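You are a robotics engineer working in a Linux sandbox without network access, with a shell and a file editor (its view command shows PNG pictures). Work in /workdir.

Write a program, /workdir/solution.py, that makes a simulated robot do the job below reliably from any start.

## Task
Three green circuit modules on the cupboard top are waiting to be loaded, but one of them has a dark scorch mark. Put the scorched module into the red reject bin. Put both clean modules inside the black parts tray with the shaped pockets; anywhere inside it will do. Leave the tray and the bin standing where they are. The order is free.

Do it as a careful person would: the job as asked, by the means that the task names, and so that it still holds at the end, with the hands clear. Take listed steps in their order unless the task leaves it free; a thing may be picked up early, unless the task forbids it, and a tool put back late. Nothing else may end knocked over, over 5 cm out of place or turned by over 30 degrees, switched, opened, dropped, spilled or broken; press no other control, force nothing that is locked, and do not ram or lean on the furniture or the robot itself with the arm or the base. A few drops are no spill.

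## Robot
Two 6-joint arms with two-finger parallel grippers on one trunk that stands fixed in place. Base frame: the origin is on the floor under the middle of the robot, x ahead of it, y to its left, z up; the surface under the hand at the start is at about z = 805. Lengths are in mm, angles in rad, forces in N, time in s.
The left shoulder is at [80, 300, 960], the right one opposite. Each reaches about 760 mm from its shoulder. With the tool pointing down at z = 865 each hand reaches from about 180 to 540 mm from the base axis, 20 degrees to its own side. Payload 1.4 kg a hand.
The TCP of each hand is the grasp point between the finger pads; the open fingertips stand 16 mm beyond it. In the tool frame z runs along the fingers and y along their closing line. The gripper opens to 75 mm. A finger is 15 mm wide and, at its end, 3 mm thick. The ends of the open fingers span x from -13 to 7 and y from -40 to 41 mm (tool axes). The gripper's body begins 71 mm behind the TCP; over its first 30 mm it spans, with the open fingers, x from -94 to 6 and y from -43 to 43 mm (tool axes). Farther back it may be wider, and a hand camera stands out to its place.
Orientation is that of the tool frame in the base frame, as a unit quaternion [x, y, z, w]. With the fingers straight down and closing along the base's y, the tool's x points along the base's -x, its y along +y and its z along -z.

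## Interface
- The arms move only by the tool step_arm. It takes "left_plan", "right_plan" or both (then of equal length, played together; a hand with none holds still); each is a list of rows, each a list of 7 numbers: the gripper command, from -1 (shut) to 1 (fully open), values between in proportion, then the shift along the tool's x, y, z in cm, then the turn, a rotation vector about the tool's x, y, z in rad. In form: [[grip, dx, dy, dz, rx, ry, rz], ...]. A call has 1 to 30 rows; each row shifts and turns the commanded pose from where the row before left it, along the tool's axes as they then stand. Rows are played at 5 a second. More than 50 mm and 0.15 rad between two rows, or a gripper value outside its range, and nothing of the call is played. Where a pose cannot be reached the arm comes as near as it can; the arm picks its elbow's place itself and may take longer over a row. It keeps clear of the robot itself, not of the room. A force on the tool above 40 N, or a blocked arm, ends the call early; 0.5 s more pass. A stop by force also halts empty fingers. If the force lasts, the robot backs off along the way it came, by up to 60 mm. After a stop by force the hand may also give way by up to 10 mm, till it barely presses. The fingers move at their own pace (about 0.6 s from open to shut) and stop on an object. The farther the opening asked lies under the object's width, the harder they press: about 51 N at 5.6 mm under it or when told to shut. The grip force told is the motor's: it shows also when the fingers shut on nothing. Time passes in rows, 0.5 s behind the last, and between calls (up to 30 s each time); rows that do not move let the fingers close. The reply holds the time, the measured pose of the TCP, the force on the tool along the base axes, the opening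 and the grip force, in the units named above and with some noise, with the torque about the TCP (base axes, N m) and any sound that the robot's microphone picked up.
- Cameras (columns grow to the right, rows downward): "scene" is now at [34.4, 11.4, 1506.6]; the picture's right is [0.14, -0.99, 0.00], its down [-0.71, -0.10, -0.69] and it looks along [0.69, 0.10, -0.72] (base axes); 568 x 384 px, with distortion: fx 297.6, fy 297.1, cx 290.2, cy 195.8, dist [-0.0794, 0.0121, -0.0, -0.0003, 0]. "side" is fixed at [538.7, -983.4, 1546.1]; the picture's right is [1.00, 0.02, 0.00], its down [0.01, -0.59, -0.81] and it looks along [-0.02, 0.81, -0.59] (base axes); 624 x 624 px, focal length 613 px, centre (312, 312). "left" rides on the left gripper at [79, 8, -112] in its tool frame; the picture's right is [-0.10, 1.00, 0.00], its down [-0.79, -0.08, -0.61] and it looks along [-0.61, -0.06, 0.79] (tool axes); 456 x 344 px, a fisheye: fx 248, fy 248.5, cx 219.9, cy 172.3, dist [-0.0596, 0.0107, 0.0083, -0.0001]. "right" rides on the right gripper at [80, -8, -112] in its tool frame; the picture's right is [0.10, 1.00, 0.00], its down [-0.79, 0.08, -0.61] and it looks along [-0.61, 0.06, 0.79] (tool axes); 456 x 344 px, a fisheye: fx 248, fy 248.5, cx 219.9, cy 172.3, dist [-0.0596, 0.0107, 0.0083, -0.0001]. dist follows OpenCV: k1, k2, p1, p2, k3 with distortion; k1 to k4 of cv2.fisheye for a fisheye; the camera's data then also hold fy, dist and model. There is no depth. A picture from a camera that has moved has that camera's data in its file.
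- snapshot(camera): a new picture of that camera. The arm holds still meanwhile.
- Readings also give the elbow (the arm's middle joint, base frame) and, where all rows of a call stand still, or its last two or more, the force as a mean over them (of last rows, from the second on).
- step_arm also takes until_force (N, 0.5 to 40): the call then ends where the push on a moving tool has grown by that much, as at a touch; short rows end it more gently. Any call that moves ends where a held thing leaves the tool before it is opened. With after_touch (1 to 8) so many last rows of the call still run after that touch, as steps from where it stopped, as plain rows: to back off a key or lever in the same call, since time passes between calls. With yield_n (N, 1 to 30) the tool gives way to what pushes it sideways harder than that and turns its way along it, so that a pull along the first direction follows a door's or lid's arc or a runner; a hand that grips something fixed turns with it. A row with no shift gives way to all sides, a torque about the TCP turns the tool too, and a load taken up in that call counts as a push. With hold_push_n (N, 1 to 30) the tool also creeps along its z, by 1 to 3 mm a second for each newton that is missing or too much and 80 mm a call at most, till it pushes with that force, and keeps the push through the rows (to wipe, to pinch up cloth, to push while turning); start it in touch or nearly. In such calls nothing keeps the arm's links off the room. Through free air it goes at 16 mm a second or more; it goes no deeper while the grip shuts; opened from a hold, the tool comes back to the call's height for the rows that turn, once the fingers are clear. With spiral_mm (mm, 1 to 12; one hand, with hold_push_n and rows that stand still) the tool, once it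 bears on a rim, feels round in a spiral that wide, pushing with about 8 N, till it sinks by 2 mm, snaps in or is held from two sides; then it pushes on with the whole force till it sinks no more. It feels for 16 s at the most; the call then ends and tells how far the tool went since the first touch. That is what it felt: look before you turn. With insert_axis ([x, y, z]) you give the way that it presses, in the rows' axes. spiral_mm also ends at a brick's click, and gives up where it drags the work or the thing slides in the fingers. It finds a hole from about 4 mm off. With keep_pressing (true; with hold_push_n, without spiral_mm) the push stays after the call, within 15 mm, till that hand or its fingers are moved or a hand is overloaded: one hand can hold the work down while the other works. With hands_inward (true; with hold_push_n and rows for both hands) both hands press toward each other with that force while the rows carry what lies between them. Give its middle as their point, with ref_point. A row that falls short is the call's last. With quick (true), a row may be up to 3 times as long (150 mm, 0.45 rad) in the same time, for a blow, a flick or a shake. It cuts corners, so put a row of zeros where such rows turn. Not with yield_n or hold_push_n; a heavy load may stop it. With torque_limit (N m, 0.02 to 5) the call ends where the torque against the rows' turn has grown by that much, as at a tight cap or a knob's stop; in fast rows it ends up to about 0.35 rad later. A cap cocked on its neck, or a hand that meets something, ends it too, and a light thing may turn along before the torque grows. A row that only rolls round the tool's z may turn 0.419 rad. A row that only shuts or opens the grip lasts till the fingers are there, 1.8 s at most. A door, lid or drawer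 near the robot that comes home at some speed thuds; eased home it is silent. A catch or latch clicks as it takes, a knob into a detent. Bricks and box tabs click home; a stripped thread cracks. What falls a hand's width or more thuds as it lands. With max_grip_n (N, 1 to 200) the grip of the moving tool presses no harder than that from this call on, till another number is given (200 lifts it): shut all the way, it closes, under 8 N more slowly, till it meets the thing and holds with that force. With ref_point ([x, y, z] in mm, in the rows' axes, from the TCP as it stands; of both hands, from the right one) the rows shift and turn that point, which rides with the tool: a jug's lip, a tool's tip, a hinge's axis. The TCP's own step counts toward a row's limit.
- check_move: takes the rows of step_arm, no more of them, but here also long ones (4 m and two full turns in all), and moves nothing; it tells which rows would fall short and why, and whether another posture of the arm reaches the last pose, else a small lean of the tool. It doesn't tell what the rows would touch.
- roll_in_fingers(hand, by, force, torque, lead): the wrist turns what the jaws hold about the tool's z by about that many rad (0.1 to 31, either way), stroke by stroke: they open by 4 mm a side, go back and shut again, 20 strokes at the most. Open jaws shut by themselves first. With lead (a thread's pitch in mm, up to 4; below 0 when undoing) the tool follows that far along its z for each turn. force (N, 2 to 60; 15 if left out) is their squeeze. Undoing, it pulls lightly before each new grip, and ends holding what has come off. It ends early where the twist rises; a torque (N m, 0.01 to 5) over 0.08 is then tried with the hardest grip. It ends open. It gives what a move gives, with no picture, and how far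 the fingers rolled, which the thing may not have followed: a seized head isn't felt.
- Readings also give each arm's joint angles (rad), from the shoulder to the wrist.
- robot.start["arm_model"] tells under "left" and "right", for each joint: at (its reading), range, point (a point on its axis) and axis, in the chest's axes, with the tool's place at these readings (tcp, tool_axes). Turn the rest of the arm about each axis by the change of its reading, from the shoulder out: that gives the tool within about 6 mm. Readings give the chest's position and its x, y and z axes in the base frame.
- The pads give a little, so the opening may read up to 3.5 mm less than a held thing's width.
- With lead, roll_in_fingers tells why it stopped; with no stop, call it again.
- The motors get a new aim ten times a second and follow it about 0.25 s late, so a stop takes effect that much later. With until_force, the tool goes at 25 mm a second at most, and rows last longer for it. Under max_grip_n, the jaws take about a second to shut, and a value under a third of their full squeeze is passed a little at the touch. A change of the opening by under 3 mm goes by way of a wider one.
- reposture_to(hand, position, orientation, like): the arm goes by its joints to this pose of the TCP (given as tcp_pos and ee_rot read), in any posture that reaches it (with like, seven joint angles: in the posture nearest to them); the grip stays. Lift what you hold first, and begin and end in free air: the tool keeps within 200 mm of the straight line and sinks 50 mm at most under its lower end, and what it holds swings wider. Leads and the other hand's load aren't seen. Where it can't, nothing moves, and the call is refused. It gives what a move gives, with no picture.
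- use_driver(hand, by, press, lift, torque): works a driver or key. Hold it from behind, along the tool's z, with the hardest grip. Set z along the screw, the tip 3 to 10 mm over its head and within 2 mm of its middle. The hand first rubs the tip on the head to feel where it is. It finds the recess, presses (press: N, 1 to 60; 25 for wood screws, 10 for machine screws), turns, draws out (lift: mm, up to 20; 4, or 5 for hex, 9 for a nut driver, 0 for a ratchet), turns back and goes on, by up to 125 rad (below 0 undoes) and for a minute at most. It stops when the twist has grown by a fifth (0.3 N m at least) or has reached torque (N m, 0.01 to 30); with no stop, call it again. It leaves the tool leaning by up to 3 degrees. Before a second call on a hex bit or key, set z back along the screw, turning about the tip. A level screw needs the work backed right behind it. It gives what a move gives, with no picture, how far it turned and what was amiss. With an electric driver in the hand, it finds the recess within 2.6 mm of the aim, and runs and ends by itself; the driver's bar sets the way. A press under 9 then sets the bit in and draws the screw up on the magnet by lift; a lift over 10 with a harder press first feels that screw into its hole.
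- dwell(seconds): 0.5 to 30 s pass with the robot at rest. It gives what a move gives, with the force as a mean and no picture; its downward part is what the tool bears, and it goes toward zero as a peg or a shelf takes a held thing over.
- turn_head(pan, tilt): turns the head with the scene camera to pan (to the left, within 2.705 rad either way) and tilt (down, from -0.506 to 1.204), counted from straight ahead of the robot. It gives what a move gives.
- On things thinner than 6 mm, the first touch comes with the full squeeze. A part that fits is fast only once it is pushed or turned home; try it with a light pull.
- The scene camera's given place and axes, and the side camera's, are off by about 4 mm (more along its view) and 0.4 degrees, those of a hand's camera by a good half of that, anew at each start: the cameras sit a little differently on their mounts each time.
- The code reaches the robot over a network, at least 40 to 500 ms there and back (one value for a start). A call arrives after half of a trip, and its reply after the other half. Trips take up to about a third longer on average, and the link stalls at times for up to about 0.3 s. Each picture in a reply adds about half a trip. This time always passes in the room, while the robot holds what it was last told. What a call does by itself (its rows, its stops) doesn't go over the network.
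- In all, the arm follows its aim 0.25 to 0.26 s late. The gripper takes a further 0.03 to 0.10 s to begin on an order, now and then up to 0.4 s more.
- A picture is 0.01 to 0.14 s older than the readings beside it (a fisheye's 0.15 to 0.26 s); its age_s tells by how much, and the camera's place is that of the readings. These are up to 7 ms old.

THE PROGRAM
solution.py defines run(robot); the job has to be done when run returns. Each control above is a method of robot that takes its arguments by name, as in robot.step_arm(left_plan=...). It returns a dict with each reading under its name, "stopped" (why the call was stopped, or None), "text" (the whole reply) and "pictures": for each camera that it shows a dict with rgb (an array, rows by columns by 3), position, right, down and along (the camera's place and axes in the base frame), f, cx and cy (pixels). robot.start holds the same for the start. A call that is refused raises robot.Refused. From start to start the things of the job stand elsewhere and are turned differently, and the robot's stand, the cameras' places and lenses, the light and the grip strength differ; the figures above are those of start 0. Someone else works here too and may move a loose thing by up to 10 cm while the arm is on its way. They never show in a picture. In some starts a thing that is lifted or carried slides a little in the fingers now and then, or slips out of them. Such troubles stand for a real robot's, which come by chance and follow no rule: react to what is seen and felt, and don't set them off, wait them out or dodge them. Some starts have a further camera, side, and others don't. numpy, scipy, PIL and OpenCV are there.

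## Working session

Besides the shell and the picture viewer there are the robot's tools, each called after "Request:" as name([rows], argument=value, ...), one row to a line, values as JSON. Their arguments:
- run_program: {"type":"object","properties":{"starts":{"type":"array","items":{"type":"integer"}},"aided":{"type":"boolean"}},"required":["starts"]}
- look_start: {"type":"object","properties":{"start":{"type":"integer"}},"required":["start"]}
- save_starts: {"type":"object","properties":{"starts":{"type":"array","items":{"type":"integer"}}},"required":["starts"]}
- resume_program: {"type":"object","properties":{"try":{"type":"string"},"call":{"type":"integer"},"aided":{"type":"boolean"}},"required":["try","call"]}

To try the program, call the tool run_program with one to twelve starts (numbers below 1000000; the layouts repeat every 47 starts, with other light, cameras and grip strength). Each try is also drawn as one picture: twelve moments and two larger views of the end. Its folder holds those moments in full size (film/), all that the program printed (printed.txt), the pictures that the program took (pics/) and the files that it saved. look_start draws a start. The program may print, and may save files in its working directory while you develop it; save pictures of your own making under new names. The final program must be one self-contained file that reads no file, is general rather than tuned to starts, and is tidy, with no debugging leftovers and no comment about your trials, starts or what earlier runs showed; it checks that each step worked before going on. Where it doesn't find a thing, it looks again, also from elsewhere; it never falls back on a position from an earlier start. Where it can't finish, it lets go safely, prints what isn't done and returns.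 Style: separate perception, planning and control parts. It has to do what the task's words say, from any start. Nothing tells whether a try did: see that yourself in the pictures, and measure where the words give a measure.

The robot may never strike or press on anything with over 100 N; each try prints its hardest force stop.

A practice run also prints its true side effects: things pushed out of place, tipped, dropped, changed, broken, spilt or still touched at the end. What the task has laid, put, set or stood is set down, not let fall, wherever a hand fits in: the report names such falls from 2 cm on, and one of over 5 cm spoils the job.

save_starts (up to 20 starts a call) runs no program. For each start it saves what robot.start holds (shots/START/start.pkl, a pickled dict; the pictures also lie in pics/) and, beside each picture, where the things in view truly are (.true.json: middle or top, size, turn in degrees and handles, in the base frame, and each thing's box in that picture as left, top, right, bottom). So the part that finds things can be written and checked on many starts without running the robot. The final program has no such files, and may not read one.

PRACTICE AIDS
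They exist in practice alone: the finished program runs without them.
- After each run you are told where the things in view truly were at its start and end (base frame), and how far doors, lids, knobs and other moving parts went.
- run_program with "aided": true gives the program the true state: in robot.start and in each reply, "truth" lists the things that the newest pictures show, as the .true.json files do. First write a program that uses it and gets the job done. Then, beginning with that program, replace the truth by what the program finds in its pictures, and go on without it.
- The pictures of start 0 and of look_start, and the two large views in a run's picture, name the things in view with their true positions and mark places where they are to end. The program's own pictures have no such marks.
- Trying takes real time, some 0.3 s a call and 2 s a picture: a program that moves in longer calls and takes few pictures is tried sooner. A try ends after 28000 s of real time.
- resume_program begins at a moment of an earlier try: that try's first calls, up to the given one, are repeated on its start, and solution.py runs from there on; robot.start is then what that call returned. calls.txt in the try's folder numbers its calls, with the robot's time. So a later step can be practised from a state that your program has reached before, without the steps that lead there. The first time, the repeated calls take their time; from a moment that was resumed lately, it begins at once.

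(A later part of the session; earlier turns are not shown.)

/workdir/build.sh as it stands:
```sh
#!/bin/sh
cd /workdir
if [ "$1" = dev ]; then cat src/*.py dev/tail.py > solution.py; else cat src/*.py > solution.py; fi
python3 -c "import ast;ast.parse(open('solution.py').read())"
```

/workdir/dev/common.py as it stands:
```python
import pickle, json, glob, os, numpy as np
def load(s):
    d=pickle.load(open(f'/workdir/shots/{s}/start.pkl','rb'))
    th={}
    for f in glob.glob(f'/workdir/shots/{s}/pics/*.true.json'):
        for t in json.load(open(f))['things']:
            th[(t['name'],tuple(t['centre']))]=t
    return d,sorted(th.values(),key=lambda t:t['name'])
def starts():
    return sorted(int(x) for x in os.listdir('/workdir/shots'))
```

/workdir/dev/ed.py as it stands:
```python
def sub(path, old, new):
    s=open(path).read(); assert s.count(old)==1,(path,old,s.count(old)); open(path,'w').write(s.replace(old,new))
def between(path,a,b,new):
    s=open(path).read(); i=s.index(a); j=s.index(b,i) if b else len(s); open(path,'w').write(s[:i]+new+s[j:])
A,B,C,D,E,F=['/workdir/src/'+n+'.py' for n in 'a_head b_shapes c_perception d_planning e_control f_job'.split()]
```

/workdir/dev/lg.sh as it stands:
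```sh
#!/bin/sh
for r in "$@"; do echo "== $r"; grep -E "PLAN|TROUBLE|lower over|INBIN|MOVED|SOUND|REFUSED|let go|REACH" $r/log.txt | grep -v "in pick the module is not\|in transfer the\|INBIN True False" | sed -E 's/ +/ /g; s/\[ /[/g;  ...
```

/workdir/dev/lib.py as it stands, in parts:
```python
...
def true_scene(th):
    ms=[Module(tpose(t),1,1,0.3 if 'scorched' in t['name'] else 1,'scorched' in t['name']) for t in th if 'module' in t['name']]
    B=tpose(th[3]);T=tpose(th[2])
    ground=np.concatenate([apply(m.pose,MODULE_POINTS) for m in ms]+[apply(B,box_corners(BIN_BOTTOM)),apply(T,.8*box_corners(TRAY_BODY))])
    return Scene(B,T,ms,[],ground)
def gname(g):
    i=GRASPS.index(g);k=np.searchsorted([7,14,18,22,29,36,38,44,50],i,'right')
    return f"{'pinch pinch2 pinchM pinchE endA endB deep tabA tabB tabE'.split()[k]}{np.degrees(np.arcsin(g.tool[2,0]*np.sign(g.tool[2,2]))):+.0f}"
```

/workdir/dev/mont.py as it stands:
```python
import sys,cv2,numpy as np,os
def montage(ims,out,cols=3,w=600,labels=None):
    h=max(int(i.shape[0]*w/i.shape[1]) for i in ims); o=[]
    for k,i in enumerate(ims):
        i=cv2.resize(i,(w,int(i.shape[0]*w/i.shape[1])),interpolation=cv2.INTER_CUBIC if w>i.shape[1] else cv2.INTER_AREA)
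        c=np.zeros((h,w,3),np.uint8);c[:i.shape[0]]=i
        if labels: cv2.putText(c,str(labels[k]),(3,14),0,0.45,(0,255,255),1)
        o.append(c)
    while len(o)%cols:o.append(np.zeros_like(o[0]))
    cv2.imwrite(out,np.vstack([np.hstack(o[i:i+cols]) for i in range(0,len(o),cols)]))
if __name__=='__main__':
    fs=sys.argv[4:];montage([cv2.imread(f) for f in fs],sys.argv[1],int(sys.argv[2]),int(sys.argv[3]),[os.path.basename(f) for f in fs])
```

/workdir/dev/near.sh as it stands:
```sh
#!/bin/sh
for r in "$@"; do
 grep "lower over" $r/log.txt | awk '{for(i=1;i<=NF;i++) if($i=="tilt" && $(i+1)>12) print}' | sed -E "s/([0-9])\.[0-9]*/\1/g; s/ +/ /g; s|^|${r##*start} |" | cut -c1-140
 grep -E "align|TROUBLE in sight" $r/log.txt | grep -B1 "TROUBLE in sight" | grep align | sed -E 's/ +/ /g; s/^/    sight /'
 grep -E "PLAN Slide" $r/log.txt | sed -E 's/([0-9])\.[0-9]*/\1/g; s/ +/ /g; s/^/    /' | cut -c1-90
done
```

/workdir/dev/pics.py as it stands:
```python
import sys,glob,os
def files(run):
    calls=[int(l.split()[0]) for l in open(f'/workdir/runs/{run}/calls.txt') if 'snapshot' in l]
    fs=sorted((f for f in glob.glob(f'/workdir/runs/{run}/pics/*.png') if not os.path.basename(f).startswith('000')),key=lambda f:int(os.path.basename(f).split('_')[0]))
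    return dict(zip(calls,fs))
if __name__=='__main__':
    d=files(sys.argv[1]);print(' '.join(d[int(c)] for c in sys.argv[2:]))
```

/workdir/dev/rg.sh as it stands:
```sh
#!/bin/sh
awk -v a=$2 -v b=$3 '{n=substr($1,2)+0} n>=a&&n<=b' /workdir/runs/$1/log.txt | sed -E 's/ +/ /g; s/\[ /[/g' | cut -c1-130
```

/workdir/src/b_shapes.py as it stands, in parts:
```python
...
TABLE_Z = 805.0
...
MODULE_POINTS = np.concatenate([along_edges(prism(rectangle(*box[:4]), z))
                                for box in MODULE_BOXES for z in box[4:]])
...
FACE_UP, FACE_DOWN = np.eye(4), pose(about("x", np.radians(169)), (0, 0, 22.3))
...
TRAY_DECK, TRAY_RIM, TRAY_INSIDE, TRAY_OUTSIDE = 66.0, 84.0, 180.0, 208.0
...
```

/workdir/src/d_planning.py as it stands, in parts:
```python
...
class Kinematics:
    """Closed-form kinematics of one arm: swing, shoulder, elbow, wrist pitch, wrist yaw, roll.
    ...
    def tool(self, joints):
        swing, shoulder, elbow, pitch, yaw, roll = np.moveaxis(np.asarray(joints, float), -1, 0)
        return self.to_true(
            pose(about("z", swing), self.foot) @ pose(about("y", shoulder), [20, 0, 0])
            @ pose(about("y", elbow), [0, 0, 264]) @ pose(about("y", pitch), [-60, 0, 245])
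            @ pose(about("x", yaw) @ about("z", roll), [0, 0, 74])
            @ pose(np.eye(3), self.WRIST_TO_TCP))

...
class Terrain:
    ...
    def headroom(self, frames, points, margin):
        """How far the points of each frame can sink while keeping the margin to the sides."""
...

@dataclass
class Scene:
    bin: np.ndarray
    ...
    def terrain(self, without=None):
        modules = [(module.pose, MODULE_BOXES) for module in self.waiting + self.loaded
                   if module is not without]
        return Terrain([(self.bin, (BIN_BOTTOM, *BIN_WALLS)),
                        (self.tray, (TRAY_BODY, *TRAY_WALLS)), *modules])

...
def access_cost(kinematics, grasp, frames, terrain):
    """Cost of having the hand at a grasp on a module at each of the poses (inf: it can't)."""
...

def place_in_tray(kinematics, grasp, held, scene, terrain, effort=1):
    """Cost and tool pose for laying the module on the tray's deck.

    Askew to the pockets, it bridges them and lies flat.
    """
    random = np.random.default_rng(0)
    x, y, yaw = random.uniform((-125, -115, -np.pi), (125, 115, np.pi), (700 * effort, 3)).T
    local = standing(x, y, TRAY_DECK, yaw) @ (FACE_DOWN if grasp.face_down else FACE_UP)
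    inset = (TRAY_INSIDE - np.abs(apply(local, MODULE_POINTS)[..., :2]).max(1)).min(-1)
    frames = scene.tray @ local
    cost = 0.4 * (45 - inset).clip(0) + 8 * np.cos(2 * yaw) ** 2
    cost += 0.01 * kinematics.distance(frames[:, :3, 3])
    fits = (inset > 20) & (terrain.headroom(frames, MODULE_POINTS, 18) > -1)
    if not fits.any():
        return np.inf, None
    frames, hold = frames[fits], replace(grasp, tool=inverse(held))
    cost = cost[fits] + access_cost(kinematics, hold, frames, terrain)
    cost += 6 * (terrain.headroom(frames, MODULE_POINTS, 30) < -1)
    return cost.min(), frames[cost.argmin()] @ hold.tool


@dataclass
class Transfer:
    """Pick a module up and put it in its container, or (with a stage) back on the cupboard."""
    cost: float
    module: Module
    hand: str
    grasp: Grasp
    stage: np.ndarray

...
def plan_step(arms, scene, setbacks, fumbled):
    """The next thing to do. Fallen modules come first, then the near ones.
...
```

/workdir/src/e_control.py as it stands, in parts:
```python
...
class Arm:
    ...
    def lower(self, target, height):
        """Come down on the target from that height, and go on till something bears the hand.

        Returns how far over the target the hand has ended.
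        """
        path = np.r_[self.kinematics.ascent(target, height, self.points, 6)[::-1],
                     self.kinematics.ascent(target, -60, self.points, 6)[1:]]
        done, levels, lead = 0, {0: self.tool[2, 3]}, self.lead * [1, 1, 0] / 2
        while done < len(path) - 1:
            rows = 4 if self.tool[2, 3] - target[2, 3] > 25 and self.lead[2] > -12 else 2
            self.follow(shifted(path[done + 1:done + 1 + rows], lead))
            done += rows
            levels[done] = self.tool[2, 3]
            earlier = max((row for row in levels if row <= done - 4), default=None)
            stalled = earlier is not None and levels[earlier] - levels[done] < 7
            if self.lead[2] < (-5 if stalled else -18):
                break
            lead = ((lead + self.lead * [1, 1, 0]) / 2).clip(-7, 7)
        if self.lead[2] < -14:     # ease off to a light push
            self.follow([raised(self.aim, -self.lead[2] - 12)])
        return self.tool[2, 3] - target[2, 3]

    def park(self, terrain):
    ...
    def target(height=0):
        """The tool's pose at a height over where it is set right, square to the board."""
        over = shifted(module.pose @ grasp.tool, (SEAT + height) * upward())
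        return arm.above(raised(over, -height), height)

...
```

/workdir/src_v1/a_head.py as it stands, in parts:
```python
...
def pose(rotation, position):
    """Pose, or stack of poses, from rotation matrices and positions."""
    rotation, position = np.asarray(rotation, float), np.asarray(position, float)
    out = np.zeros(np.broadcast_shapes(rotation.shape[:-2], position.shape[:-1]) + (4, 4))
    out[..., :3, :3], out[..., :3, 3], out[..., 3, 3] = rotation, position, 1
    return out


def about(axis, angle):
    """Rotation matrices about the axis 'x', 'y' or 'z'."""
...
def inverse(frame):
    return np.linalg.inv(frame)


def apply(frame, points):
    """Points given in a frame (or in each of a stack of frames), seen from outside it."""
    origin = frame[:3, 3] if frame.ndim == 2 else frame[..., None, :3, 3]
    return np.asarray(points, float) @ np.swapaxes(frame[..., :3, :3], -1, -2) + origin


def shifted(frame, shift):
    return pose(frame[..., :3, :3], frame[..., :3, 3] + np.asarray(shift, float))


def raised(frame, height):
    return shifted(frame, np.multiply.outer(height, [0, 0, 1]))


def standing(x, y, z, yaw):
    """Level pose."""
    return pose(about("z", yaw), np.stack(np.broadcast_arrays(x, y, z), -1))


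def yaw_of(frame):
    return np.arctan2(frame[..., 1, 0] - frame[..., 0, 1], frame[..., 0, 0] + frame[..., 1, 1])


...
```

```bash
cd /workdir/dev && python3 - <<'E'
from ed import *
sub(E,'''        return self.tool[2, 3] - target[2, 3]
''','''        return min(levels.values()) - target[2, 3]
''')
sub(E,'Returns how far over the target the hand has ended.','Returns how far over the target the hand was held up.')
between(D,'def place_in_tray(','@dataclass\nclass Transfer','''def place_in_tray(kinematics, grasp, held, scene, terrain, effort=1):
    """Cost and tool pose for laying the module on the tray's deck, with room for one beside it.

    Askew to the pockets, it bridges them and lies flat. Only where the reach is short is it
    tipped outward and set down edge first.
    """
    x, y, yaw, tip = np.random.default_rng(0).uniform(
        (-125, -115, -np.pi, -0.8), (125, 115, np.pi, 0.4), (1500 * effort, 4)).T
    local = standing(x, y, TRAY_DECK, yaw) @ (FACE_DOWN if grasp.face_down else FACE_UP)
    inset = (TRAY_INSIDE - np.abs(apply(local, MODULE_POINTS)[..., :2]).max(1)).min(-1)
    frames = scene.tray @ local
    fits = (inset > 20) & (terrain.headroom(frames, MODULE_POINTS, 18) > -1)
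    if not fits.any():
        return np.inf, None
    frames, yaw, tip, inset = frames[fits], yaw[fits], tip[fits].clip(0), inset[fits]
    spots = frames[:, :3, 3]
    distance, bearing = kinematics.distance(spots), kinematics.bearing(spots)
    aside = distance * np.abs(bearing - kinematics.bearing(scene.tray[:3, 3]))
    cost = (0.4 * (45 - inset).clip(0) + 8 * np.cos(2 * yaw) ** 2 + 0.01 * distance
            + 0.1 * (70 - aside).clip(0) + 35 * (tip > 0) + 60 * tip
            + 6 * (terrain.headroom(frames, MODULE_POINTS, 30) < -1))
    outward = about("z", bearing) @ about("y", -tip) @ about("z", -bearing)
    frames, hold = pose(outward @ frames[:, :3, :3], spots), replace(grasp, tool=inverse(held))
    frames = raised(frames, TABLE_Z + TRAY_DECK - apply(frames, MODULE_POINTS)[..., 2].min(-1))
    cost += access_cost(kinematics, hold, frames, terrain)
    return cost.min(), frames[cost.argmin()] @ hold.tool


''')
E
cat > t34.py <<'E'
from lib import *
import sys,time
from multiprocessing import Pool
arms={'left':Kinematics(1),'right':Kinematics(-1)}
def one(a):
    s,dx=a
    sc=true_scene(load(s)[1]);sc.tray=shifted(sc.tray,(dx,0,0));sc.waiting=[m for m in sc.waiting if not m.scorched]
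    o=f'{s} tray {sc.tray[0,3]:.0f},{sc.tray[1,3]:.0f}';t=time.process_time()
    for i in range(12):
        if not sc.waiting: break
        st=plan_step(arms,sc,Counter(),False)
        if st is None: return o+' NONE'
        m=st.module
        if isinstance(st,Slide): o+=' slide';m.pose=shifted(m.pose,st.shift);continue
        if st.stage is not None: o+=' stage';m.pose=st.stage;continue
        g=st.grasp;c,T=place_in_tray(arms[st.hand],g,inverse(g.tool),sc,sc.terrain(m),10);P=T@inverse(g.tool)
        o+=f' [{st.hand[0]} {gname(g)} ${c:.0f} {P[0,3]:.0f},{P[1,3]:.0f} t{np.degrees(np.arccos(min(1,P[2,2]))):.0f}]'
        m.pose=standing(P[0,3],P[1,3],871,yaw_of(P));sc.waiting.remove(m);sc.loaded.append(m)
    return o+' %.0fs'%(time.process_time()-t)
if __name__=='__main__':
    with Pool(2) as p:
        for o in p.imap(one,[(s,0) for s in range(34)]+[(29,25),(29,50),(29,80),(7,30),(7,60)]): print(o,flush=True)
E
OMP_NUM_THREADS=1 python3 t34.py
```

```text
0 tray 620,211 stage [l pinch+34 $5 579,142 t0] stage [l pinch+34 $5 606,297 t0] 5s
1 tray 569,224 [l pinch+34 $5 554,303 t0] stage [l pinch+24 $5 560,148 t0] 4s
2 tray 566,347 [l pinch+0 $5 498,416 t0] stage [l pinch+12 $6 551,281 t0] 4s
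3 tray 602,461 [l pinch2+12 $9 515,490 t0] slide [l pinch2+34 $6 605,378 t0] 7s
4 tray 609,213 stage [l pinch2+42 $5 538,142 t0] stage [l pinch2+42 $6 579,283 t0] 5s
5 tray 601,161 [r pinch2+42 $12 519,110 t0] stage [l pinch2+34 $6 575,244 t0] 3s
6 tray 577,448 [l pinch+12 $5 519,503 t0] [l pinch2+42 $6 608,385 t0] 2s
7 tray 681,482 [l pinch-12 $16 607,408 t0] stage [l pinch-25 $16 574,546 t0] 3s
8 tray 567,316 [l pinch2+12 $5 494,388 t0] slide stage [l pinch2+12 $6 546,257 t0] 7s
9 tray 662,340 [l pinch2+24 $6 591,274 t0] stage [l pinch2-25 $13 589,427 t0] 3s
10 tray 612,375 [l pinch+12 $5 545,437 t0] slide stage [l pinch2+34 $6 638,311 t0] 7s
11 tray 594,465 [l pinch2-12 $6 530,521 t0] [l pinch2+42 $5 584,371 t0] 2s
12 tray 595,413 [l pinch2+24 $5 567,325 t0] slide [l pinch2+42 $6 588,490 t0] 6s
13 tray 600,505 [l pinch+12 $6 507,540 t0] stage [l pinch+24 $8 584,418 t0] 4s
14 tray 627,383 [l pinch2+12 $6 537,434 t0] [l pinch+24 $7 616,314 t0] 3s
15 tray 597,214 stage [l pinch+12 $5 534,300 t0] stage [l pinch2-12 $6 531,149 t0] 6s
16 tray 545,297 stage [l pinch2+12 $4 487,226 t0] stage [l pinch+0 $5 505,368 t0] 6s
17 tray 543,145 [r pinch+34 $6 440,145 t0] stage [l pinch+24 $5 566,237 t0] 4s
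18 tray 479,208 [l pinch+34 $4 417,295 t0] [r pinch2+34 $10 442,123 t0] 3s
19 tray 583,282 [l pinch2+34 $5 552,210 t0] stage [l pinch2-12 $5 533,356 t0] 4s
20 tray 606,215 [l pinch2+42 $5 557,151 t0] stage [l pinch2-25 $8 601,309 t0] 4s
21 tray 517,371 [l pinch+0 $4 453,432 t0] slide stage [l pinch2+0 $5 509,305 t0] 7s
22 tray 537,425 [l pinch+0 $5 470,486 t0] [l pinch+34 $5 561,352 t0] 3s
23 tray 570,258 stage [l pinch2+24 $5 500,183 t0] stage [l pinch2+24 $6 560,323 t0] 5s
24 tray 526,211 [l pinch2+42 $4 447,155 t0] stage [l pinch2+12 $5 541,275 t0] 3s
25 tray 492,360 [l pinch-25 $4 457,277 t0] slide stage [l pinch+12 $4 437,428 t0] 8s
26 tray 504,247 [r pinch2+42 $12 453,160 t0] stage [l pinch+12 $4 457,329 t0] 4s
27 tray 562,244 stage [l pinch+0 $4 497,329 t0] [r pinch2+42 $23 487,153 t0] 4s
28 tray 506,261 [l pinch2+34 $4 441,341 t0] [r pinch+42 $17 414,209 t0] 3s
29 tray 708,277 [l pinch+34 $6 657,352 t0] slide stage [l pinch+34 $10 638,216 t0] 8s
30 tray 617,277 [l pinch+12 $5 552,362 t0] stage [l pinch2+24 $6 581,207 t0] 4s
31 tray 525,396 [l pinch2+0 $4 438,452 t0] slide [l pinch2+34 $5 504,309 t0] 8s
32 tray 538,469 [l pinch+0 $5 455,513 t0] [l pinch2+42 $5 521,384 t0] 3s
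33 tray 571,319 [l pinch+12 $5 538,404 t0] slide stage [l pinch+12 $6 567,257 t0] 8s
29 tray 733,277 [l pinch+34 $9 656,227 t0] slide stage [l pinch+42 $7 693,364 t0] 8s
29 tray 758,277 [l pinch+42 $9 699,347 t0] slide stage [l pinch+42 $17 673,222 t0] 8s
29 tray 788,277 [l pinch+42 $16 702,218 t0] slide stage [l pinch+42 $30 712,368 t0] 7s
7 tray 711,482 [l pinch-25 $16 635,406 t0] stage [l pinch+34 $22 622,564 t0] 4s
7 tray 741,482 [l pinch2+42 $11 652,405 t0] stage [l pinch2+42 $29 624,555 t0] 3s
```

```bash
cd /workdir && ./build.sh dev && sed -i 's/+ 35 \* (tip > 0) + 60 \* tip/+ 60 * (0.4 - tip)/' solution.py && grep -c "0.4 - tip" solution.py
```

```text
1
```

Request:
run_program(starts=[105,148], aided=true)

```text
start 105: the program ran to its end; ended at 237 s after 149 calls; force stops 0; side effects: none; picture: runs/051_start105/film.png
truly, at the start (base frame, mm): scorched control module middle [406.0, -24.0, 820.0], turned -80.0 degrees; red reject bin middle [630.0, -145.0, 867.0], turned 4.0 degrees; control module middle [427.0, 97.0, 820.0], turned 104.0 degrees; high parts tray middle [594.0, 465.0, 847.0], turned -120.0 degrees; control module middle [649.0, 66.0, 820.0], turned 133.0 degrees
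truly, at the end (base frame, mm): scorched control module middle [626.0, -153.0, 824.0], turned -180.0 degrees; red reject bin middle [630.0, -145.0, 867.0], turned 4.0 degrees; control module middle [611.0, 396.0, 886.0], turned 106.0 degrees; high parts tray middle [594.0, 465.0, 847.0], turned -120.0 degrees; control module middle [571.0, 513.0, 886.0], turned -161.0 degrees
truly, parts that move: middle stock cupboard door turns from 0 (shut) to 88 (open) degrees: 0 at the start, 0 to 0 on the way, 0 at the end
Looking again: the module is not where it was seen.
All three modules are sorted.

start 148: the program ran to its end; ended at 299 s after 186 calls; force stops 0; side effects: none; picture: runs/051_start148/film.png
truly, at the start (base frame, mm): scorched control module middle [461.0, -116.0, 820.0], turned 93.0 degrees; red reject bin middle [662.0, -183.0, 867.0], turned 156.0 degrees; control module middle [431.0, 59.0, 820.0], turned 77.0 degrees; high parts tray middle [681.0, 482.0, 847.0], turned -85.0 degrees; control module middle [683.0, 69.0, 820.0], turned 44.0 degrees
truly, at the end (base frame, mm): scorched control module middle [661.0, -212.0, 824.0], turned -22.0 degrees; red reject bin middle [662.0, -183.0, 867.0], turned 156.0 degrees; control module middle [608.0, 500.0, 886.0], turned 130.0 degrees; high parts tray middle [681.0, 482.0, 847.0], turned -85.0 degrees; control module middle [690.0, 410.0, 886.0], turned 73.0 degrees
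truly, parts that move: middle stock cupboard door turns from 0 (shut) to 88 (open) degrees: 0 at the start, 0 to 0 on the way, 0 at the end
Looking again: the module is not where it was seen.
All three modules are sorted.
```

```bash
cd /workdir && dev/near.sh runs/051_*; ./build.sh dev
```

```text
105 [54] lower over 0 pred [ 621 -141 838] yaw -177 tilt 31 low 803 true ([617, -152, 845], -177, 32, [808, 881])
105 [93] lower over 2 pred [607 407 910] yaw 106 tilt 24 low 874 true ([608, 398, 906], 104, 22, [869, 943])
105 [141] lower over -9 pred [558 523 893] yaw -162 tilt 24 low 862 true ([569, 513, 893], -161, 22, [859, 927])
    sight [14] align m-0.12 s1.00 [-32.6 -15.6 -63.1 1.3 -3.3 -3.1]
148 [53] lower over -2 pred [ 654 -217 851 ] yaw -22 tilt 29 low 806 true ([653, -218, 852], -24, 27, [809, 896])
148 [95] lower over -20 pred [611 490 889 ] yaw 134 tilt 25 low 852 true ([613, 502, 898], 132, 25, [856, 941])
148 [178] lower over -13 pred [695 405 898] yaw 75 tilt 24 low 857 true ([695, 408, 906], 77, 24, [864, 948])
    sight [11] align m0.89 s0.99 [-1. 4.7 -1.3 2.3 -2.1 -2.9]
```

Request:
run_program(starts=[123,103,106,109,110,111,112,114,115,149,154,146], aided=true)

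```text
start 123: the program ran to its end; ended at 316 s after 182 calls; force stops 0; side effects: none; picture: runs/052_start123/film.png
truly, at the start (base frame, mm): scorched control module middle [450.0, -218.0, 820.0], turned -145.0 degrees; red reject bin middle [743.0, -362.0, 867.0], turned 86.0 degrees; control module middle [523.0, -68.0, 820.0], turned 1.0 degrees; high parts tray middle [708.0, 277.0, 847.0], turned 171.0 degrees; control module middle [718.0, -85.0, 820.0], turned -87.0 degrees
truly, at the end (base frame, mm): scorched control module middle [739.0, -365.0, 824.0], turned 158.0 degrees; red reject bin middle [743.0, -363.0, 867.0], turned 86.0 degrees; control module middle [668.0, 355.0, 886.0], turned 29.0 degrees; high parts tray middle [708.0, 277.0, 847.0], turned 171.0 degrees; control module middle [639.0, 215.0, 886.0], turned 32.0 degrees
All three modules are sorted.

start 103: the program ran to its end; ended at 247 s after 162 calls; force stops 0; side effects: none; picture: runs/052_start103/film.png
truly, at the start (base frame, mm): scorched control module middle [375.0, -248.0, 820.0], turned 130.0 degrees; red reject bin middle [627.0, -319.0, 867.0], turned 14.0 degrees; control module middle [400.0, -35.0, 820.0], turned 170.0 degrees; high parts tray middle [662.0, 340.0, 847.0], turned 1.0 degrees; control module middle [553.0, -36.0, 820.0], turned -62.0 degrees
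truly, at the end (base frame, mm): scorched control module middle [622.0, -301.0, 824.0], turned -171.0 degrees; red reject bin middle [627.0, -319.0, 867.0], turned 14.0 degrees; control module middle [580.0, 385.0, 886.0], turned 140.0 degrees; high parts tray middle [662.0, 340.0, 847.0], turned 1.0 degrees; control module middle [594.0, 237.0, 886.0], turned 91.0 degrees
truly, parts that move: right stock cupboard door turns from 0 (shut) to 88 (open) degrees: 0 at the start, 0 to 0 on the way, 0 at the end
All three modules are sorted.

start 106: the program ran to its end; ended at 248 s after 141 calls; force stops 0; side effects: none; picture: runs/052_start106/film.png
truly, at the start (base frame, mm): scorched control module middle [383.0, -136.0, 820.0], turned 93.0 degrees; red reject bin middle [695.0, -226.0, 867.0], turned -168.0 degrees; control module middle [456.0, 39.0, 820.0], turned 147.0 degrees; high parts tray middle [595.0, 413.0, 847.0], turned 40.0 degrees; control module middle [693.0, -1.0, 820.0], turned -165.0 degrees
truly, at the end (base frame, mm): scorched control module middle [701.0, -205.0, 824.0], turned -177.0 degrees; red reject bin middle [695.0, -226.0, 867.0], turned -168.0 degrees; control module middle [574.0, 337.0, 886.0], turned 177.0 degrees; high parts tray middle [595.0, 413.0, 847.0], turned 40.0 degrees; control module middle [600.0, 506.0, 886.0], turned 177.0 degrees
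All three modules are sorted.

start 109: the program ran to its end; ended at 313 s after 207 calls; force stops 0; side effects: none; picture: runs/052_start109/film.png
truly, at the start (base frame, mm): scorched control module middle [391.0, -288.0, 820.0], turned 54.0 degrees; red reject bin middle [549.0, -469.0, 867.0], turned -88.0 degrees; control module middle [369.0, -120.0, 820.0], turned -110.0 degrees; high parts tray middle [597.0, 214.0, 847.0], turned -89.0 degrees; control module middle [569.0, -161.0, 820.0], turned 57.0 degrees
truly, at the end (base frame, mm): scorched control module middle [530.0, -466.0, 824.0], turned -88.0 degrees; red reject bin middle [549.0, -469.0, 867.0], turned -88.0 degrees; control module middle [519.0, 137.0, 884.0], turned 133.0 degrees; high parts tray middle [597.0, 214.0, 847.0], turned -89.0 degrees; control module middle [559.0, 285.0, 886.0], turned 45.0 degrees
Looking again: the module is not where it was seen.
All three modules are sorted.

start 110: the program ran to its end; ended at 362 s after 232 calls; force stops 1, the hardest at 40 N; side effects: none; picture: runs/052_start110/film.png
truly, at the start (base frame, mm): scorched control module middle [382.0, -316.0, 820.0], turned 73.0 degrees; red reject bin middle [636.0, -318.0, 867.0], turned 23.0 degrees; control module middle [386.0, -183.0, 820.0], turned 178.0 degrees; high parts tray middle [545.0, 297.0, 847.0], turned -67.0 degrees; control module middle [646.0, -111.0, 820.0], turned 77.0 degrees
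truly, at the end (base frame, mm): scorched control module middle [629.0, -286.0, 824.0], turned -157.0 degrees; red reject bin middle [636.0, -317.0, 867.0], turned 23.0 degrees; control module middle [494.0, 369.0, 886.0], turned 74.0 degrees; high parts tray middle [545.0, 297.0, 847.0], turned -67.0 degrees; control module middle [489.0, 240.0, 886.0], turned 159.0 degrees
truly, parts that move: right stock cupboard door turns from 0 (shut) to 88 (open) degrees: 0 at the start, 0 to 0 on the way, 0 at the end
Looking again: the module is not where it was seen.
Looking again: the right arm stopped: stopped in row 1 (right hand): the force on the tool passed its limit at 40 N (the readings are from after the stop); the commanded pose is now the measured one.
All three modules are sorted.

start 111: the program ran to its end; ended at 284 s after 182 calls; force stops 0; side effects: none; picture: runs/052_start111/film.png
truly, at the start (base frame, mm): scorched control module middle [418.0, -467.0, 820.0], turned -149.0 degrees; red reject bin middle [680.0, -501.0, 867.0], turned -108.0 degrees; control module middle [411.0, -321.0, 820.0], turned 65.0 degrees; high parts tray middle [543.0, 145.0, 847.0], turned 52.0 degrees; control module middle [641.0, -274.0, 820.0], turned -95.0 degrees
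truly, at the end (base frame, mm): scorched control module middle [654.0, -498.0, 824.0], turned -121.0 degrees; red reject bin middle [680.0, -501.0, 867.0], turned -108.0 degrees; control module middle [442.0, 151.0, 886.0], turned 94.0 degrees; high parts tray middle [543.0, 145.0, 847.0], turned 52.0 degrees; control module middle [561.0, 46.0, 886.0], turned 67.0 degrees
truly, parts that move: right stock cupboard door turns from 0 (shut) to 88 (open) degrees: 0 at the start, 0 to 0 on the way, 0 at the end
Looking again: the module is not where it was seen.
All three modules are sorted.

start 112: the program ran to its end; ended at 259 s after 175 calls; force stops 0; side effects: none; picture: runs/052_start112/film.png
truly, at the start (base frame, mm): scorched control module middle [399.0, -321.0, 820.0], turned 3.0 degrees; red reject bin middle [682.0, -294.0, 867.0], turned 177.0 degrees; control module middle [406.0, -184.0, 820.0], turned 6.0 degrees; high parts tray middle [479.0, 208.0, 847.0], turned -90.0 degrees; control module middle [547.0, -89.0, 820.0], turned 177.0 degrees
truly, at the end (base frame, mm): scorched control module middle [696.0, -306.0, 824.0], turned 175.0 degrees; red reject bin middle [682.0, -294.0, 867.0], turned 177.0 degrees; control module middle [463.0, 296.0, 886.0], turned 45.0 degrees; high parts tray middle [479.0, 208.0, 847.0], turned -90.0 degrees; control module middle [494.0, 127.0, 886.0], turned -137.0 degrees
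truly, parts that move: right stock cupboard door turns from 0 (shut) to 88 (open) degrees: 0 at the start, 0 to 0 on the way, 0 at the end
Looking again: the module is not where it was seen.
All three modules are sorted.

start 114: the program ran to its end; ended at 464 s after 272 calls; force stops 1, the hardest at 40 N; side effects: none; picture: runs/052_start114/film.png
truly, at the start (base frame, mm): scorched control module middle [463.0, -404.0, 820.0], turned 157.0 degrees; red reject bin middle [646.0, -470.0, 867.0], turned -161.0 degrees; control module middle [453.0, -208.0, 820.0], turned 126.0 degrees; high parts tray middle [606.0, 215.0, 847.0], turned 46.0 degrees; control module middle [620.0, -224.0, 820.0], turned 38.0 degrees
truly, at the end (base frame, mm): scorched control module middle [638.0, -465.0, 824.0], turned -160.0 degrees; red reject bin middle [646.0, -470.0, 867.0], turned -161.0 degrees; control module middle [533.0, 281.0, 886.0], turned 93.0 degrees; high parts tray middle [606.0, 215.0, 847.0], turned 46.0 degrees; control module middle [582.0, 106.0, 886.0], turned 45.0 degrees
truly, parts that move: right stock cupboard door turns from 0 (shut) to 88 (open) degrees: 0 at the start, 0 to 0 on the way, 0 at the end
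Looking again: the module is out of reach for this grasp.
Looking again: the module is not where it was seen.
Looking again: the right arm stopped: stopped in row 8 (right hand): the held thing left the tool; the commanded pose is now the measured one.
Looking again: the right arm stopped: stopped in row 1 (right hand): the force on the tool passed its limit at 40 N (the readings are from after the stop); the commanded pose is now the measured one.
All three modules are sorted.

start 115: the program ran to its end; ended at 605 s after 298 calls; force stops 0; side effects: none; picture: runs/052_start115/film.png
truly, at the start (base frame, mm): scorched control module middle [433.0, -142.0, 820.0], turned 177.0 degrees; red reject bin middle [660.0, -184.0, 867.0], turned 3.0 degrees; control module middle [412.0, 5.0, 820.0], turned 13.0 degrees; high parts tray middle [517.0, 371.0, 847.0], turned 69.0 degrees; control module middle [658.0, -2.0, 820.0], turned -92.0 degrees
truly, at the end (base frame, mm): scorched control module middle [653.0, -198.0, 824.0], turned 173.0 degrees; red reject bin middle [660.0, -184.0, 867.0], turned 3.0 degrees; control module middle [459.0, 418.0, 885.0], turned 112.0 degrees; high parts tray middle [517.0, 371.0, 847.0], turned 69.0 degrees; control module middle [524.0, 291.0, 886.0], turned 114.0 degrees
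Looking again: the module is not where it was seen.
Looking again: the module is not where it was seen.
All three modules are sorted.

start 149: the program ran to its end; ended at 219 s after 140 calls; force stops 0; side effects: none; picture: runs/052_start149/film.png
truly, at the start (base frame, mm): scorched control module middle [457.0, -308.0, 820.0], turned 66.0 degrees; red reject bin middle [761.0, -318.0, 867.0], turned -3.0 degrees; control module middle [408.0, -10.0, 820.0], turned 172.0 degrees; high parts tray middle [567.0, 316.0, 847.0], turned 82.0 degrees; control module middle [718.0, -27.0, 820.0], turned 87.0 degrees
truly, at the end (base frame, mm): scorched control module middle [775.0, -324.0, 824.0], turned 164.0 degrees; red reject bin middle [761.0, -318.0, 867.0], turned -3.0 degrees; control module middle [507.0, 397.0, 886.0], turned 131.0 degrees; high parts tray middle [567.0, 316.0, 847.0], turned 82.0 degrees; control module middle [507.0, 223.0, 886.0], turned -139.0 degrees
truly, parts that move: right stock cupboard door turns from 0 (shut) to 88 (open) degrees: 0 at the start, 0 to 0 on the way, 0 at the end
All three modules are sorted.

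start 154: the program ran to its end; ended at 269 s after 181 calls; force stops 0; side effects: none; picture: runs/052_start154/film.png
truly, at the start (base frame, mm): scorched control module middle [407.0, -98.0, 820.0], turned -162.0 degrees; red reject bin middle [716.0, -123.0, 867.0], turned 9.0 degrees; control module middle [356.0, 80.0, 820.0], turned -81.0 degrees; high parts tray middle [600.0, 505.0, 847.0], turned 120.0 degrees; control module middle [606.0, 113.0, 820.0], turned -59.0 degrees
truly, at the end (base frame, mm): scorched control module middle [734.0, -148.0, 824.0], turned -169.0 degrees; red reject bin middle [716.0, -123.0, 867.0], turned 9.0 degrees; control module middle [509.0, 543.0, 886.0], turned 79.0 degrees; high parts tray middle [600.0, 505.0, 847.0], turned 120.0 degrees; control module middle [569.0, 414.0, 886.0], turned 63.0 degrees
truly, parts that move: middle stock cupboard door turns from 0 (shut) to 88 (open) degrees: 0 at the start, 0 to 0 on the way, 0 at the end
Looking again: the module is not where it was seen.
All three modules are sorted.

start 146: the program ran to its end; ended at 235 s after 170 calls; force stops 0; side effects: none; picture: runs/052_start146/film.png
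truly, at the start (base frame, mm): scorched control module middle [429.0, -434.0, 820.0], turned -8.0 degrees; red reject bin middle [778.0, -421.0, 867.0], turned 135.0 degrees; control module middle [465.0, -221.0, 820.0], turned 101.0 degrees; high parts tray middle [601.0, 161.0, 847.0], turned -21.0 degrees; control module middle [710.0, -168.0, 820.0], turned 98.0 degrees
truly, at the end (base frame, mm): scorched control module middle [770.0, -439.0, 824.0], turned -118.0 degrees; red reject bin middle [779.0, -422.0, 867.0], turned 135.0 degrees; control module middle [516.0, 102.0, 886.0], turned -157.0 degrees; high parts tray middle [601.0, 161.0, 847.0], turned -21.0 degrees; control module middle [570.0, 238.0, 886.0], turned -163.0 degrees
truly, parts that move: right stock cupboard door turns from 0 (shut) to 88 (open) degrees: 0 at the start, 0 to 0 on the way, 0 at the end
All three modules are sorted.
```

```bash
cd /workdir; for s in 110 114; do n=$(grep -m1 "passed its limit" runs/052_start$s/log.txt | sed -E 's/^\[([0-9]+).*/\1/'); echo == $s; grep PLAN runs/052_start$s/log.txt | awk -v n=$n '{k=substr($1,2)+0} k<n' | tail -1 | cut -c1-130; dev/rg.sh 052_start$s $((n-7)) $((n+2)) | grep -v align; done; dev/lg.sh runs/052_start115 | grep -v "lower over"
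```

```text
== 110
[63] PLAN Transfer right c [ 394.  -182.4  805.   178. ] $32 pinch2+0 [ 391.2 -154.1  805.   -53.1]
[69] sight shift [8.2 3.1 -0.6] skew [2.4 -2.3 0.4]
[70] move 3 [405.5 -227.2 841.9] lag [0.9 0.3 5.5] F [0.1, -0.7, 1.9] w 45.6
[71] move 1 [405.9 -227.4 839.9] lag [1.4 0.2 5.4] F [-0.5, 0.6, 1.4] w 45.6
[71] settle err [0.5 -0.1 0.4] ang 0.7 lead [-0.9 -0.3 -5. ] res 59
[73] sight shift [8.6 2. -1. ] skew [2.4 -2.5 0.6]
[74] move 2 [406.1 -228.4 839. ] lag [1.2 0.3 4.9] F [-0.1, -0.5, 1.6] w 21.7
[75] move 4 [405.9 -228.4 830.1] lag [1. 0.3 11. ] F [0.1, -0.5, 5.6] w 21.7
[76] TROUBLE in follow the right arm stopped: stopped in row 1 (right hand): the force on the tool passed its limit at 40 N (the r
[76] TROUBLE in pick the right arm stopped: stopped in row 1 (right hand): the force on the tool passed its limit at 40 N (the rea
[76] TROUBLE in transfer the right arm stopped: stopped in row 1 (right hand): the force on the tool passed its limit at 40 N (the
[77] move 2 [405.5 -227.9 831.3] lag [0. 0.5 -0. ] F [0.1, 0.3, -0.1] w 45.7
[78] move 3 [402.6 -228.4 851.5] lag [-2.7 -0.5 -5.8] F [3.0, 0.6, -2.8] w 45.7
== 114
[138] PLAN Transfer right S [ 466.4 -403.3  805.   157.2] $12 pinch2+24 None
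[162] move 4 [648.1 -472.4 998.4] lag [-1.9 -1.1 -0.6] F [-11.8, 3.9, -4.1] w 15.9
[163] move 4 [651.3 -472.9 967.6] lag [-1. -1.1 -4.8] F [1.6, 0.0, 0.6] w 15.9
[164] move 4 [650.8 -472.5 941.8] lag [-2.9 -0.3 -4.6] F [2.4, -0.4, -0.4] w 15.9
[165] move 4 [653.3 -472.6 911.3] lag [-3. 0.5 -9.2] F [8.4, -3.5, 0.6] w 15.9
[166] move 4 [655.1 -474.2 891.8] lag [-3.3 0.1 -2.6] F [2.9, -1.3, 0.3] w 15.9
[167] move 2 [656.5 -475.3 882. ] lag [-2.9 -0.8 0.2] F [-13.8, 4.8, -2.8] w 15.9
[168] move 2 [666.4 -478.7 892.4] lag [5.8 -4.2 24.1] F [-19.7, 6.8, 0.2] w 15.9
[169] TROUBLE in follow the right arm stopped: stopped in row 1 (right hand): the force on the tool passed its limit at 40 N (the 
[169] TROUBLE in lower the right arm stopped: stopped in row 1 (right hand): the force on the tool passed its limit at 40 N (the r
[169] TROUBLE in transfer the right arm stopped: stopped in row 1 (right hand): the force on the tool passed its limit at 40 N (th
[170] move 2 [657.7 -475.1 872.2] lag [5.8 -2.2 11.9] F [12.2, -3.1, 3.0] w 15.9
== runs/052_start115
[8] left c [411 -3 805 12] $5 pinch+0 None
[11] TROUBLE in sight not where it was seen
[14] let go
[18] right S [431 -150 805 177] $10 pinch2+0 None
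[65] INBIN True True
[69] left c [473 34 805 15] $6 pinch+12 None
[109] INBIN True True
[120] Slide right c [656 -11 805 -92] $58 [-170 0 0] press [-49 -58 -64] [-7 -1 18]
[124] TROUBLE in sight not where it was seen
[132] INBIN True True
[143] Slide left c [656 -11 805 -92] $62 [-170 0 0] press [-64 -28 -71] [1 -15 18]
[158] INBIN True True
[169] Slide left c [656 -11 805 -92] $64 [-170 0 0] hook [-70 -51 -48] [-7 76 24]
[186] INBIN True True
[197] right c [466 -8 805 -90] $38 pinch2+34 [451 28 805 143]
[239] INBIN True True
[250] left c [457 33 805 142] $7 pinch2+12 None
[290] INBIN True True
[298] none
```

```bash
cd /workdir && ls runs/*/log.txt | wc -l; cat > solution.py <<'E'
def run(robot):
    for k in ({'max_grip_n':200},{}):
        r=robot.step_arm(right_plan=[[-1,0,0,0,0,0,0]]*2,**k)
        print(r['time'],r['stopped'],r['right_tcp_pos'],r['right_contact_force'],r['right_width'],r['right_gripper_force'])
E
python3 dev/mont.py view/a.png 2 600 $(python3 dev/pics.py 052_start110 73) $(python3 dev/pics.py 052_start115 124); dev/rg.sh 052_start115 100 143 | grep -v move | head -50
```

```text
148
[106] containers 0.95 0.93
[109] INBIN True True
[120] INBIN True False
[120] SURVEY bin [661.1 -194.7 805. 2.3] tray [518.9 356.4 805. 68.5]
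[120] wait [656.4 -11.3 805. -92.2] m0.88 s1.00 sh1.04 t0
[120] load [461.6 420.2 870.3 111.3] m0.85 s1.00 sh1.01 t15
[120] PLAN Slide right c [656.4 -11.3 805. -92.2] $58 [-170. 0. 0.] press [-49.1 -58.8 -64.3] [-7.4 -1.9 18.2]
[124] align m0.55 s0.98 [-3.6 -0.9 16.2 1.7 0.5 -2.4]
[124] align m0.55 s0.98 [21. -17.9 16.2 1.7 0.5 -2.4]
[124] align m0.55 s0.98 [-9. 8.9 -8.7 1.7 0.4 -8.4]
[124] align m0.20 s1.00 [7.3 -5.1 6.7 -0.2 0.6 0.3]
[124] TROUBLE in sight the module is not where it was seen
[129] containers 0.95 0.93
[132] INBIN True True
[143] INBIN True False
[143] SURVEY bin [661. -194.6 805. 1.9] tray [519.4 356.7 805. 68.5]
[143] wait [656.4 -11.1 805. -92.3] m0.86 s1.00 sh1.00 t0
[143] load [461.7 420.2 870.4 111.3] m0.85 s1.00 sh1.00 t15
[143] PLAN Slide left c [656.4 -11.1 805. -92.3] $62 [-170. 0. 0.] press [-64.1 -28.2 -71.4] [1. -15.1 18.3]
```

Request:
resume_program(try="052_start110", call=75, aided=true)

```text
start 110: the program ran to its end; ended at 138 s after 2 calls; force stops 1, the hardest at 40 N; side effects: high is still touched; picture: runs/053_start110/film.png
truly, at the start (base frame, mm): scorched control module middle [382.0, -316.0, 820.0], turned 73.0 degrees; red reject bin middle [636.0, -318.0, 867.0], turned 23.0 degrees; control module middle [386.0, -183.0, 820.0], turned 178.0 degrees; high parts tray middle [545.0, 297.0, 847.0], turned -67.0 degrees; control module middle [646.0, -111.0, 820.0], turned 77.0 degrees
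truly, at the end (base frame, mm): scorched control module middle [629.0, -286.0, 824.0], turned -157.0 degrees; red reject bin middle [636.0, -317.0, 867.0], turned 23.0 degrees; control module middle [385.0, -185.0, 821.0], turned 178.0 degrees; high parts tray middle [545.0, 297.0, 847.0], turned -67.0 degrees; control module middle [646.0, -111.0, 820.0], turned 77.0 degrees
truly, parts that move: right stock cupboard door turns from 0 (shut) to 88 (open) degrees: 0 at the start, 0 to 0 on the way, 0 at the end
136.6 stopped in row 1 (right hand): the force on the tool passed its limit at 40 N (the readings are from after the stop); the commanded pose is now the measured one [396.9, -230.6, 832.4] [-3.7, 1.2, 0.7] 19.2 5.4
137.7 None [396.9, -230.1, 832.4] [0.1, -0.6, 0.3] 15.6 53.0
```

View /workdir/runs/053_start110/film.png

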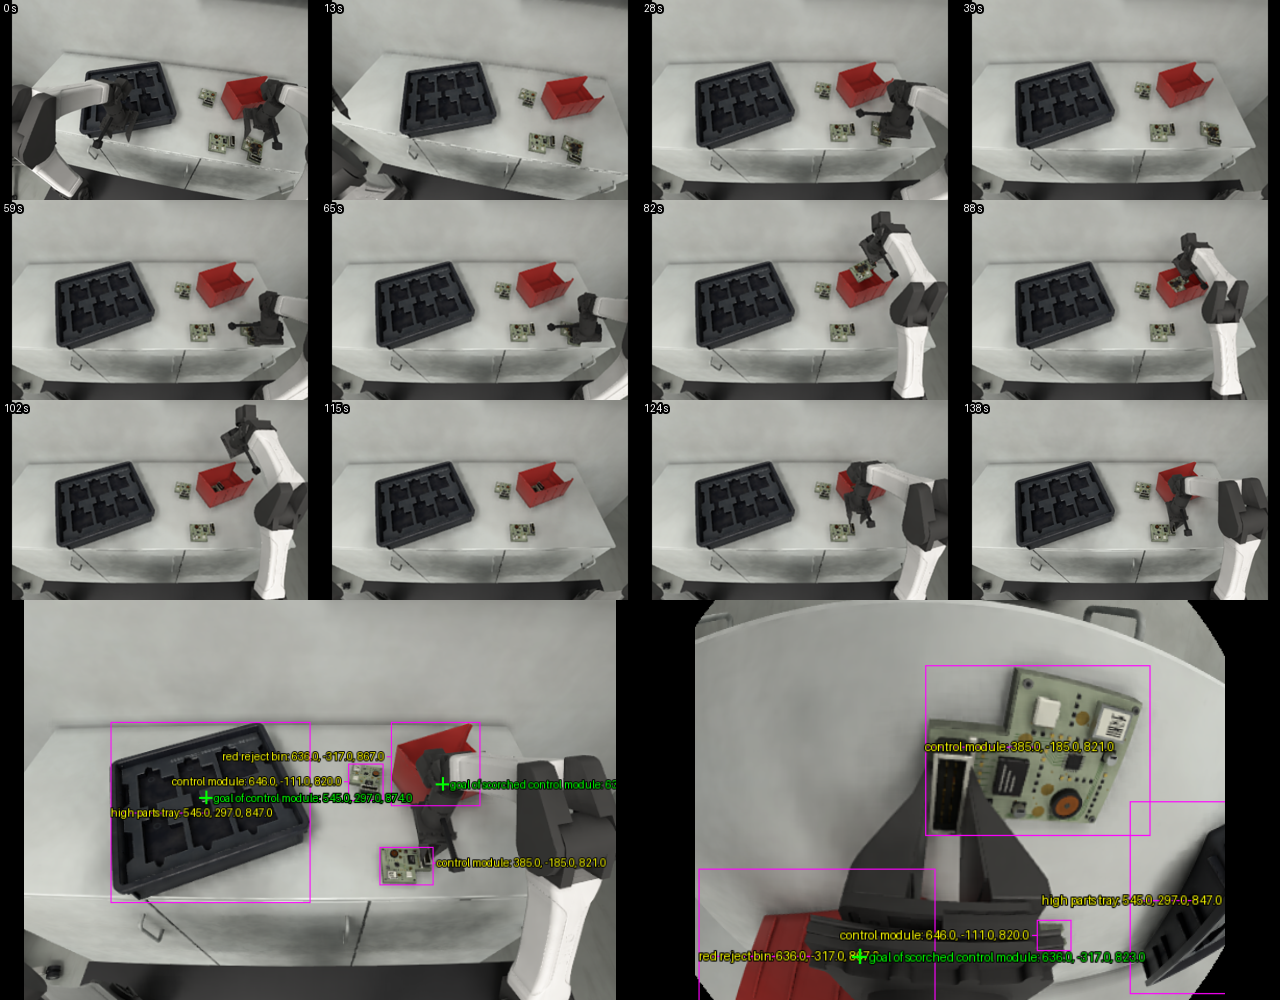

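View /workdir/view/a.png

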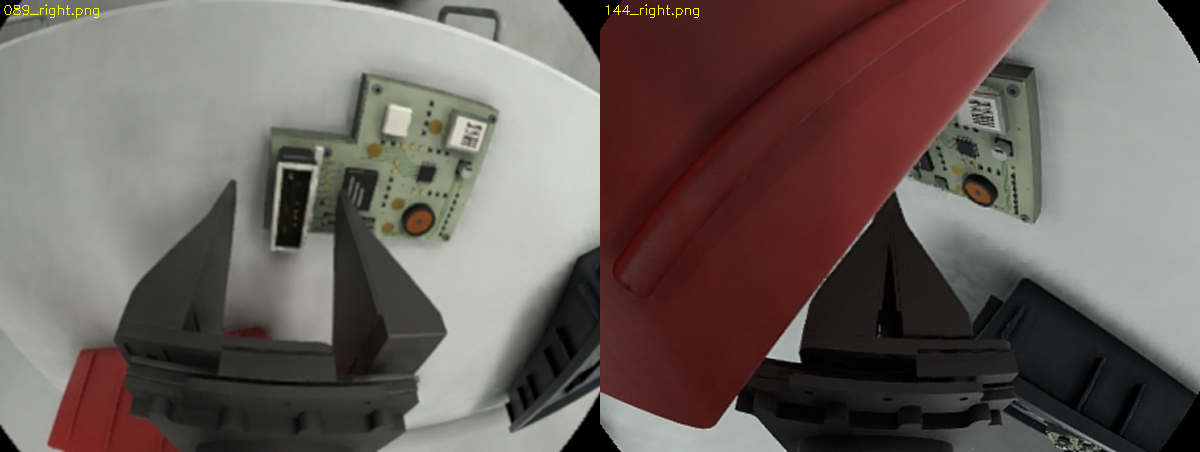

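```bash
cd /workdir && sed -i "s/({'max_grip_n':200},{})/({},{})/" solution.py
```

```text
(no output)
```

Request:
resume_program(try="052_start110", call=75, aided=true)

```text
start 110: the program ran to its end; ended at 138 s after 2 calls; force stops 1, the hardest at 40 N; side effects: high is still touched; picture: runs/054_start110/film.png
truly, at the start (base frame, mm): scorched control module middle [382.0, -316.0, 820.0], turned 73.0 degrees; red reject bin middle [636.0, -318.0, 867.0], turned 23.0 degrees; control module middle [386.0, -183.0, 820.0], turned 178.0 degrees; high parts tray middle [545.0, 297.0, 847.0], turned -67.0 degrees; control module middle [646.0, -111.0, 820.0], turned 77.0 degrees
truly, at the end (base frame, mm): scorched control module middle [629.0, -286.0, 824.0], turned -157.0 degrees; red reject bin middle [636.0, -317.0, 867.0], turned 23.0 degrees; control module middle [385.0, -185.0, 821.0], turned 178.0 degrees; high parts tray middle [545.0, 297.0, 847.0], turned -67.0 degrees; control module middle [646.0, -111.0, 820.0], turned 77.0 degrees
136.6 stopped in row 1 (right hand): the force on the tool passed its limit at 40 N (the readings are from after the stop); the commanded pose is now the measured one [396.9, -230.6, 832.4] [-3.7, 1.2, 0.7] 19.2 5.4
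137.7 None [396.9, -230.1, 832.4] [0.1, -0.6, 0.3] 15.6 53.0
```

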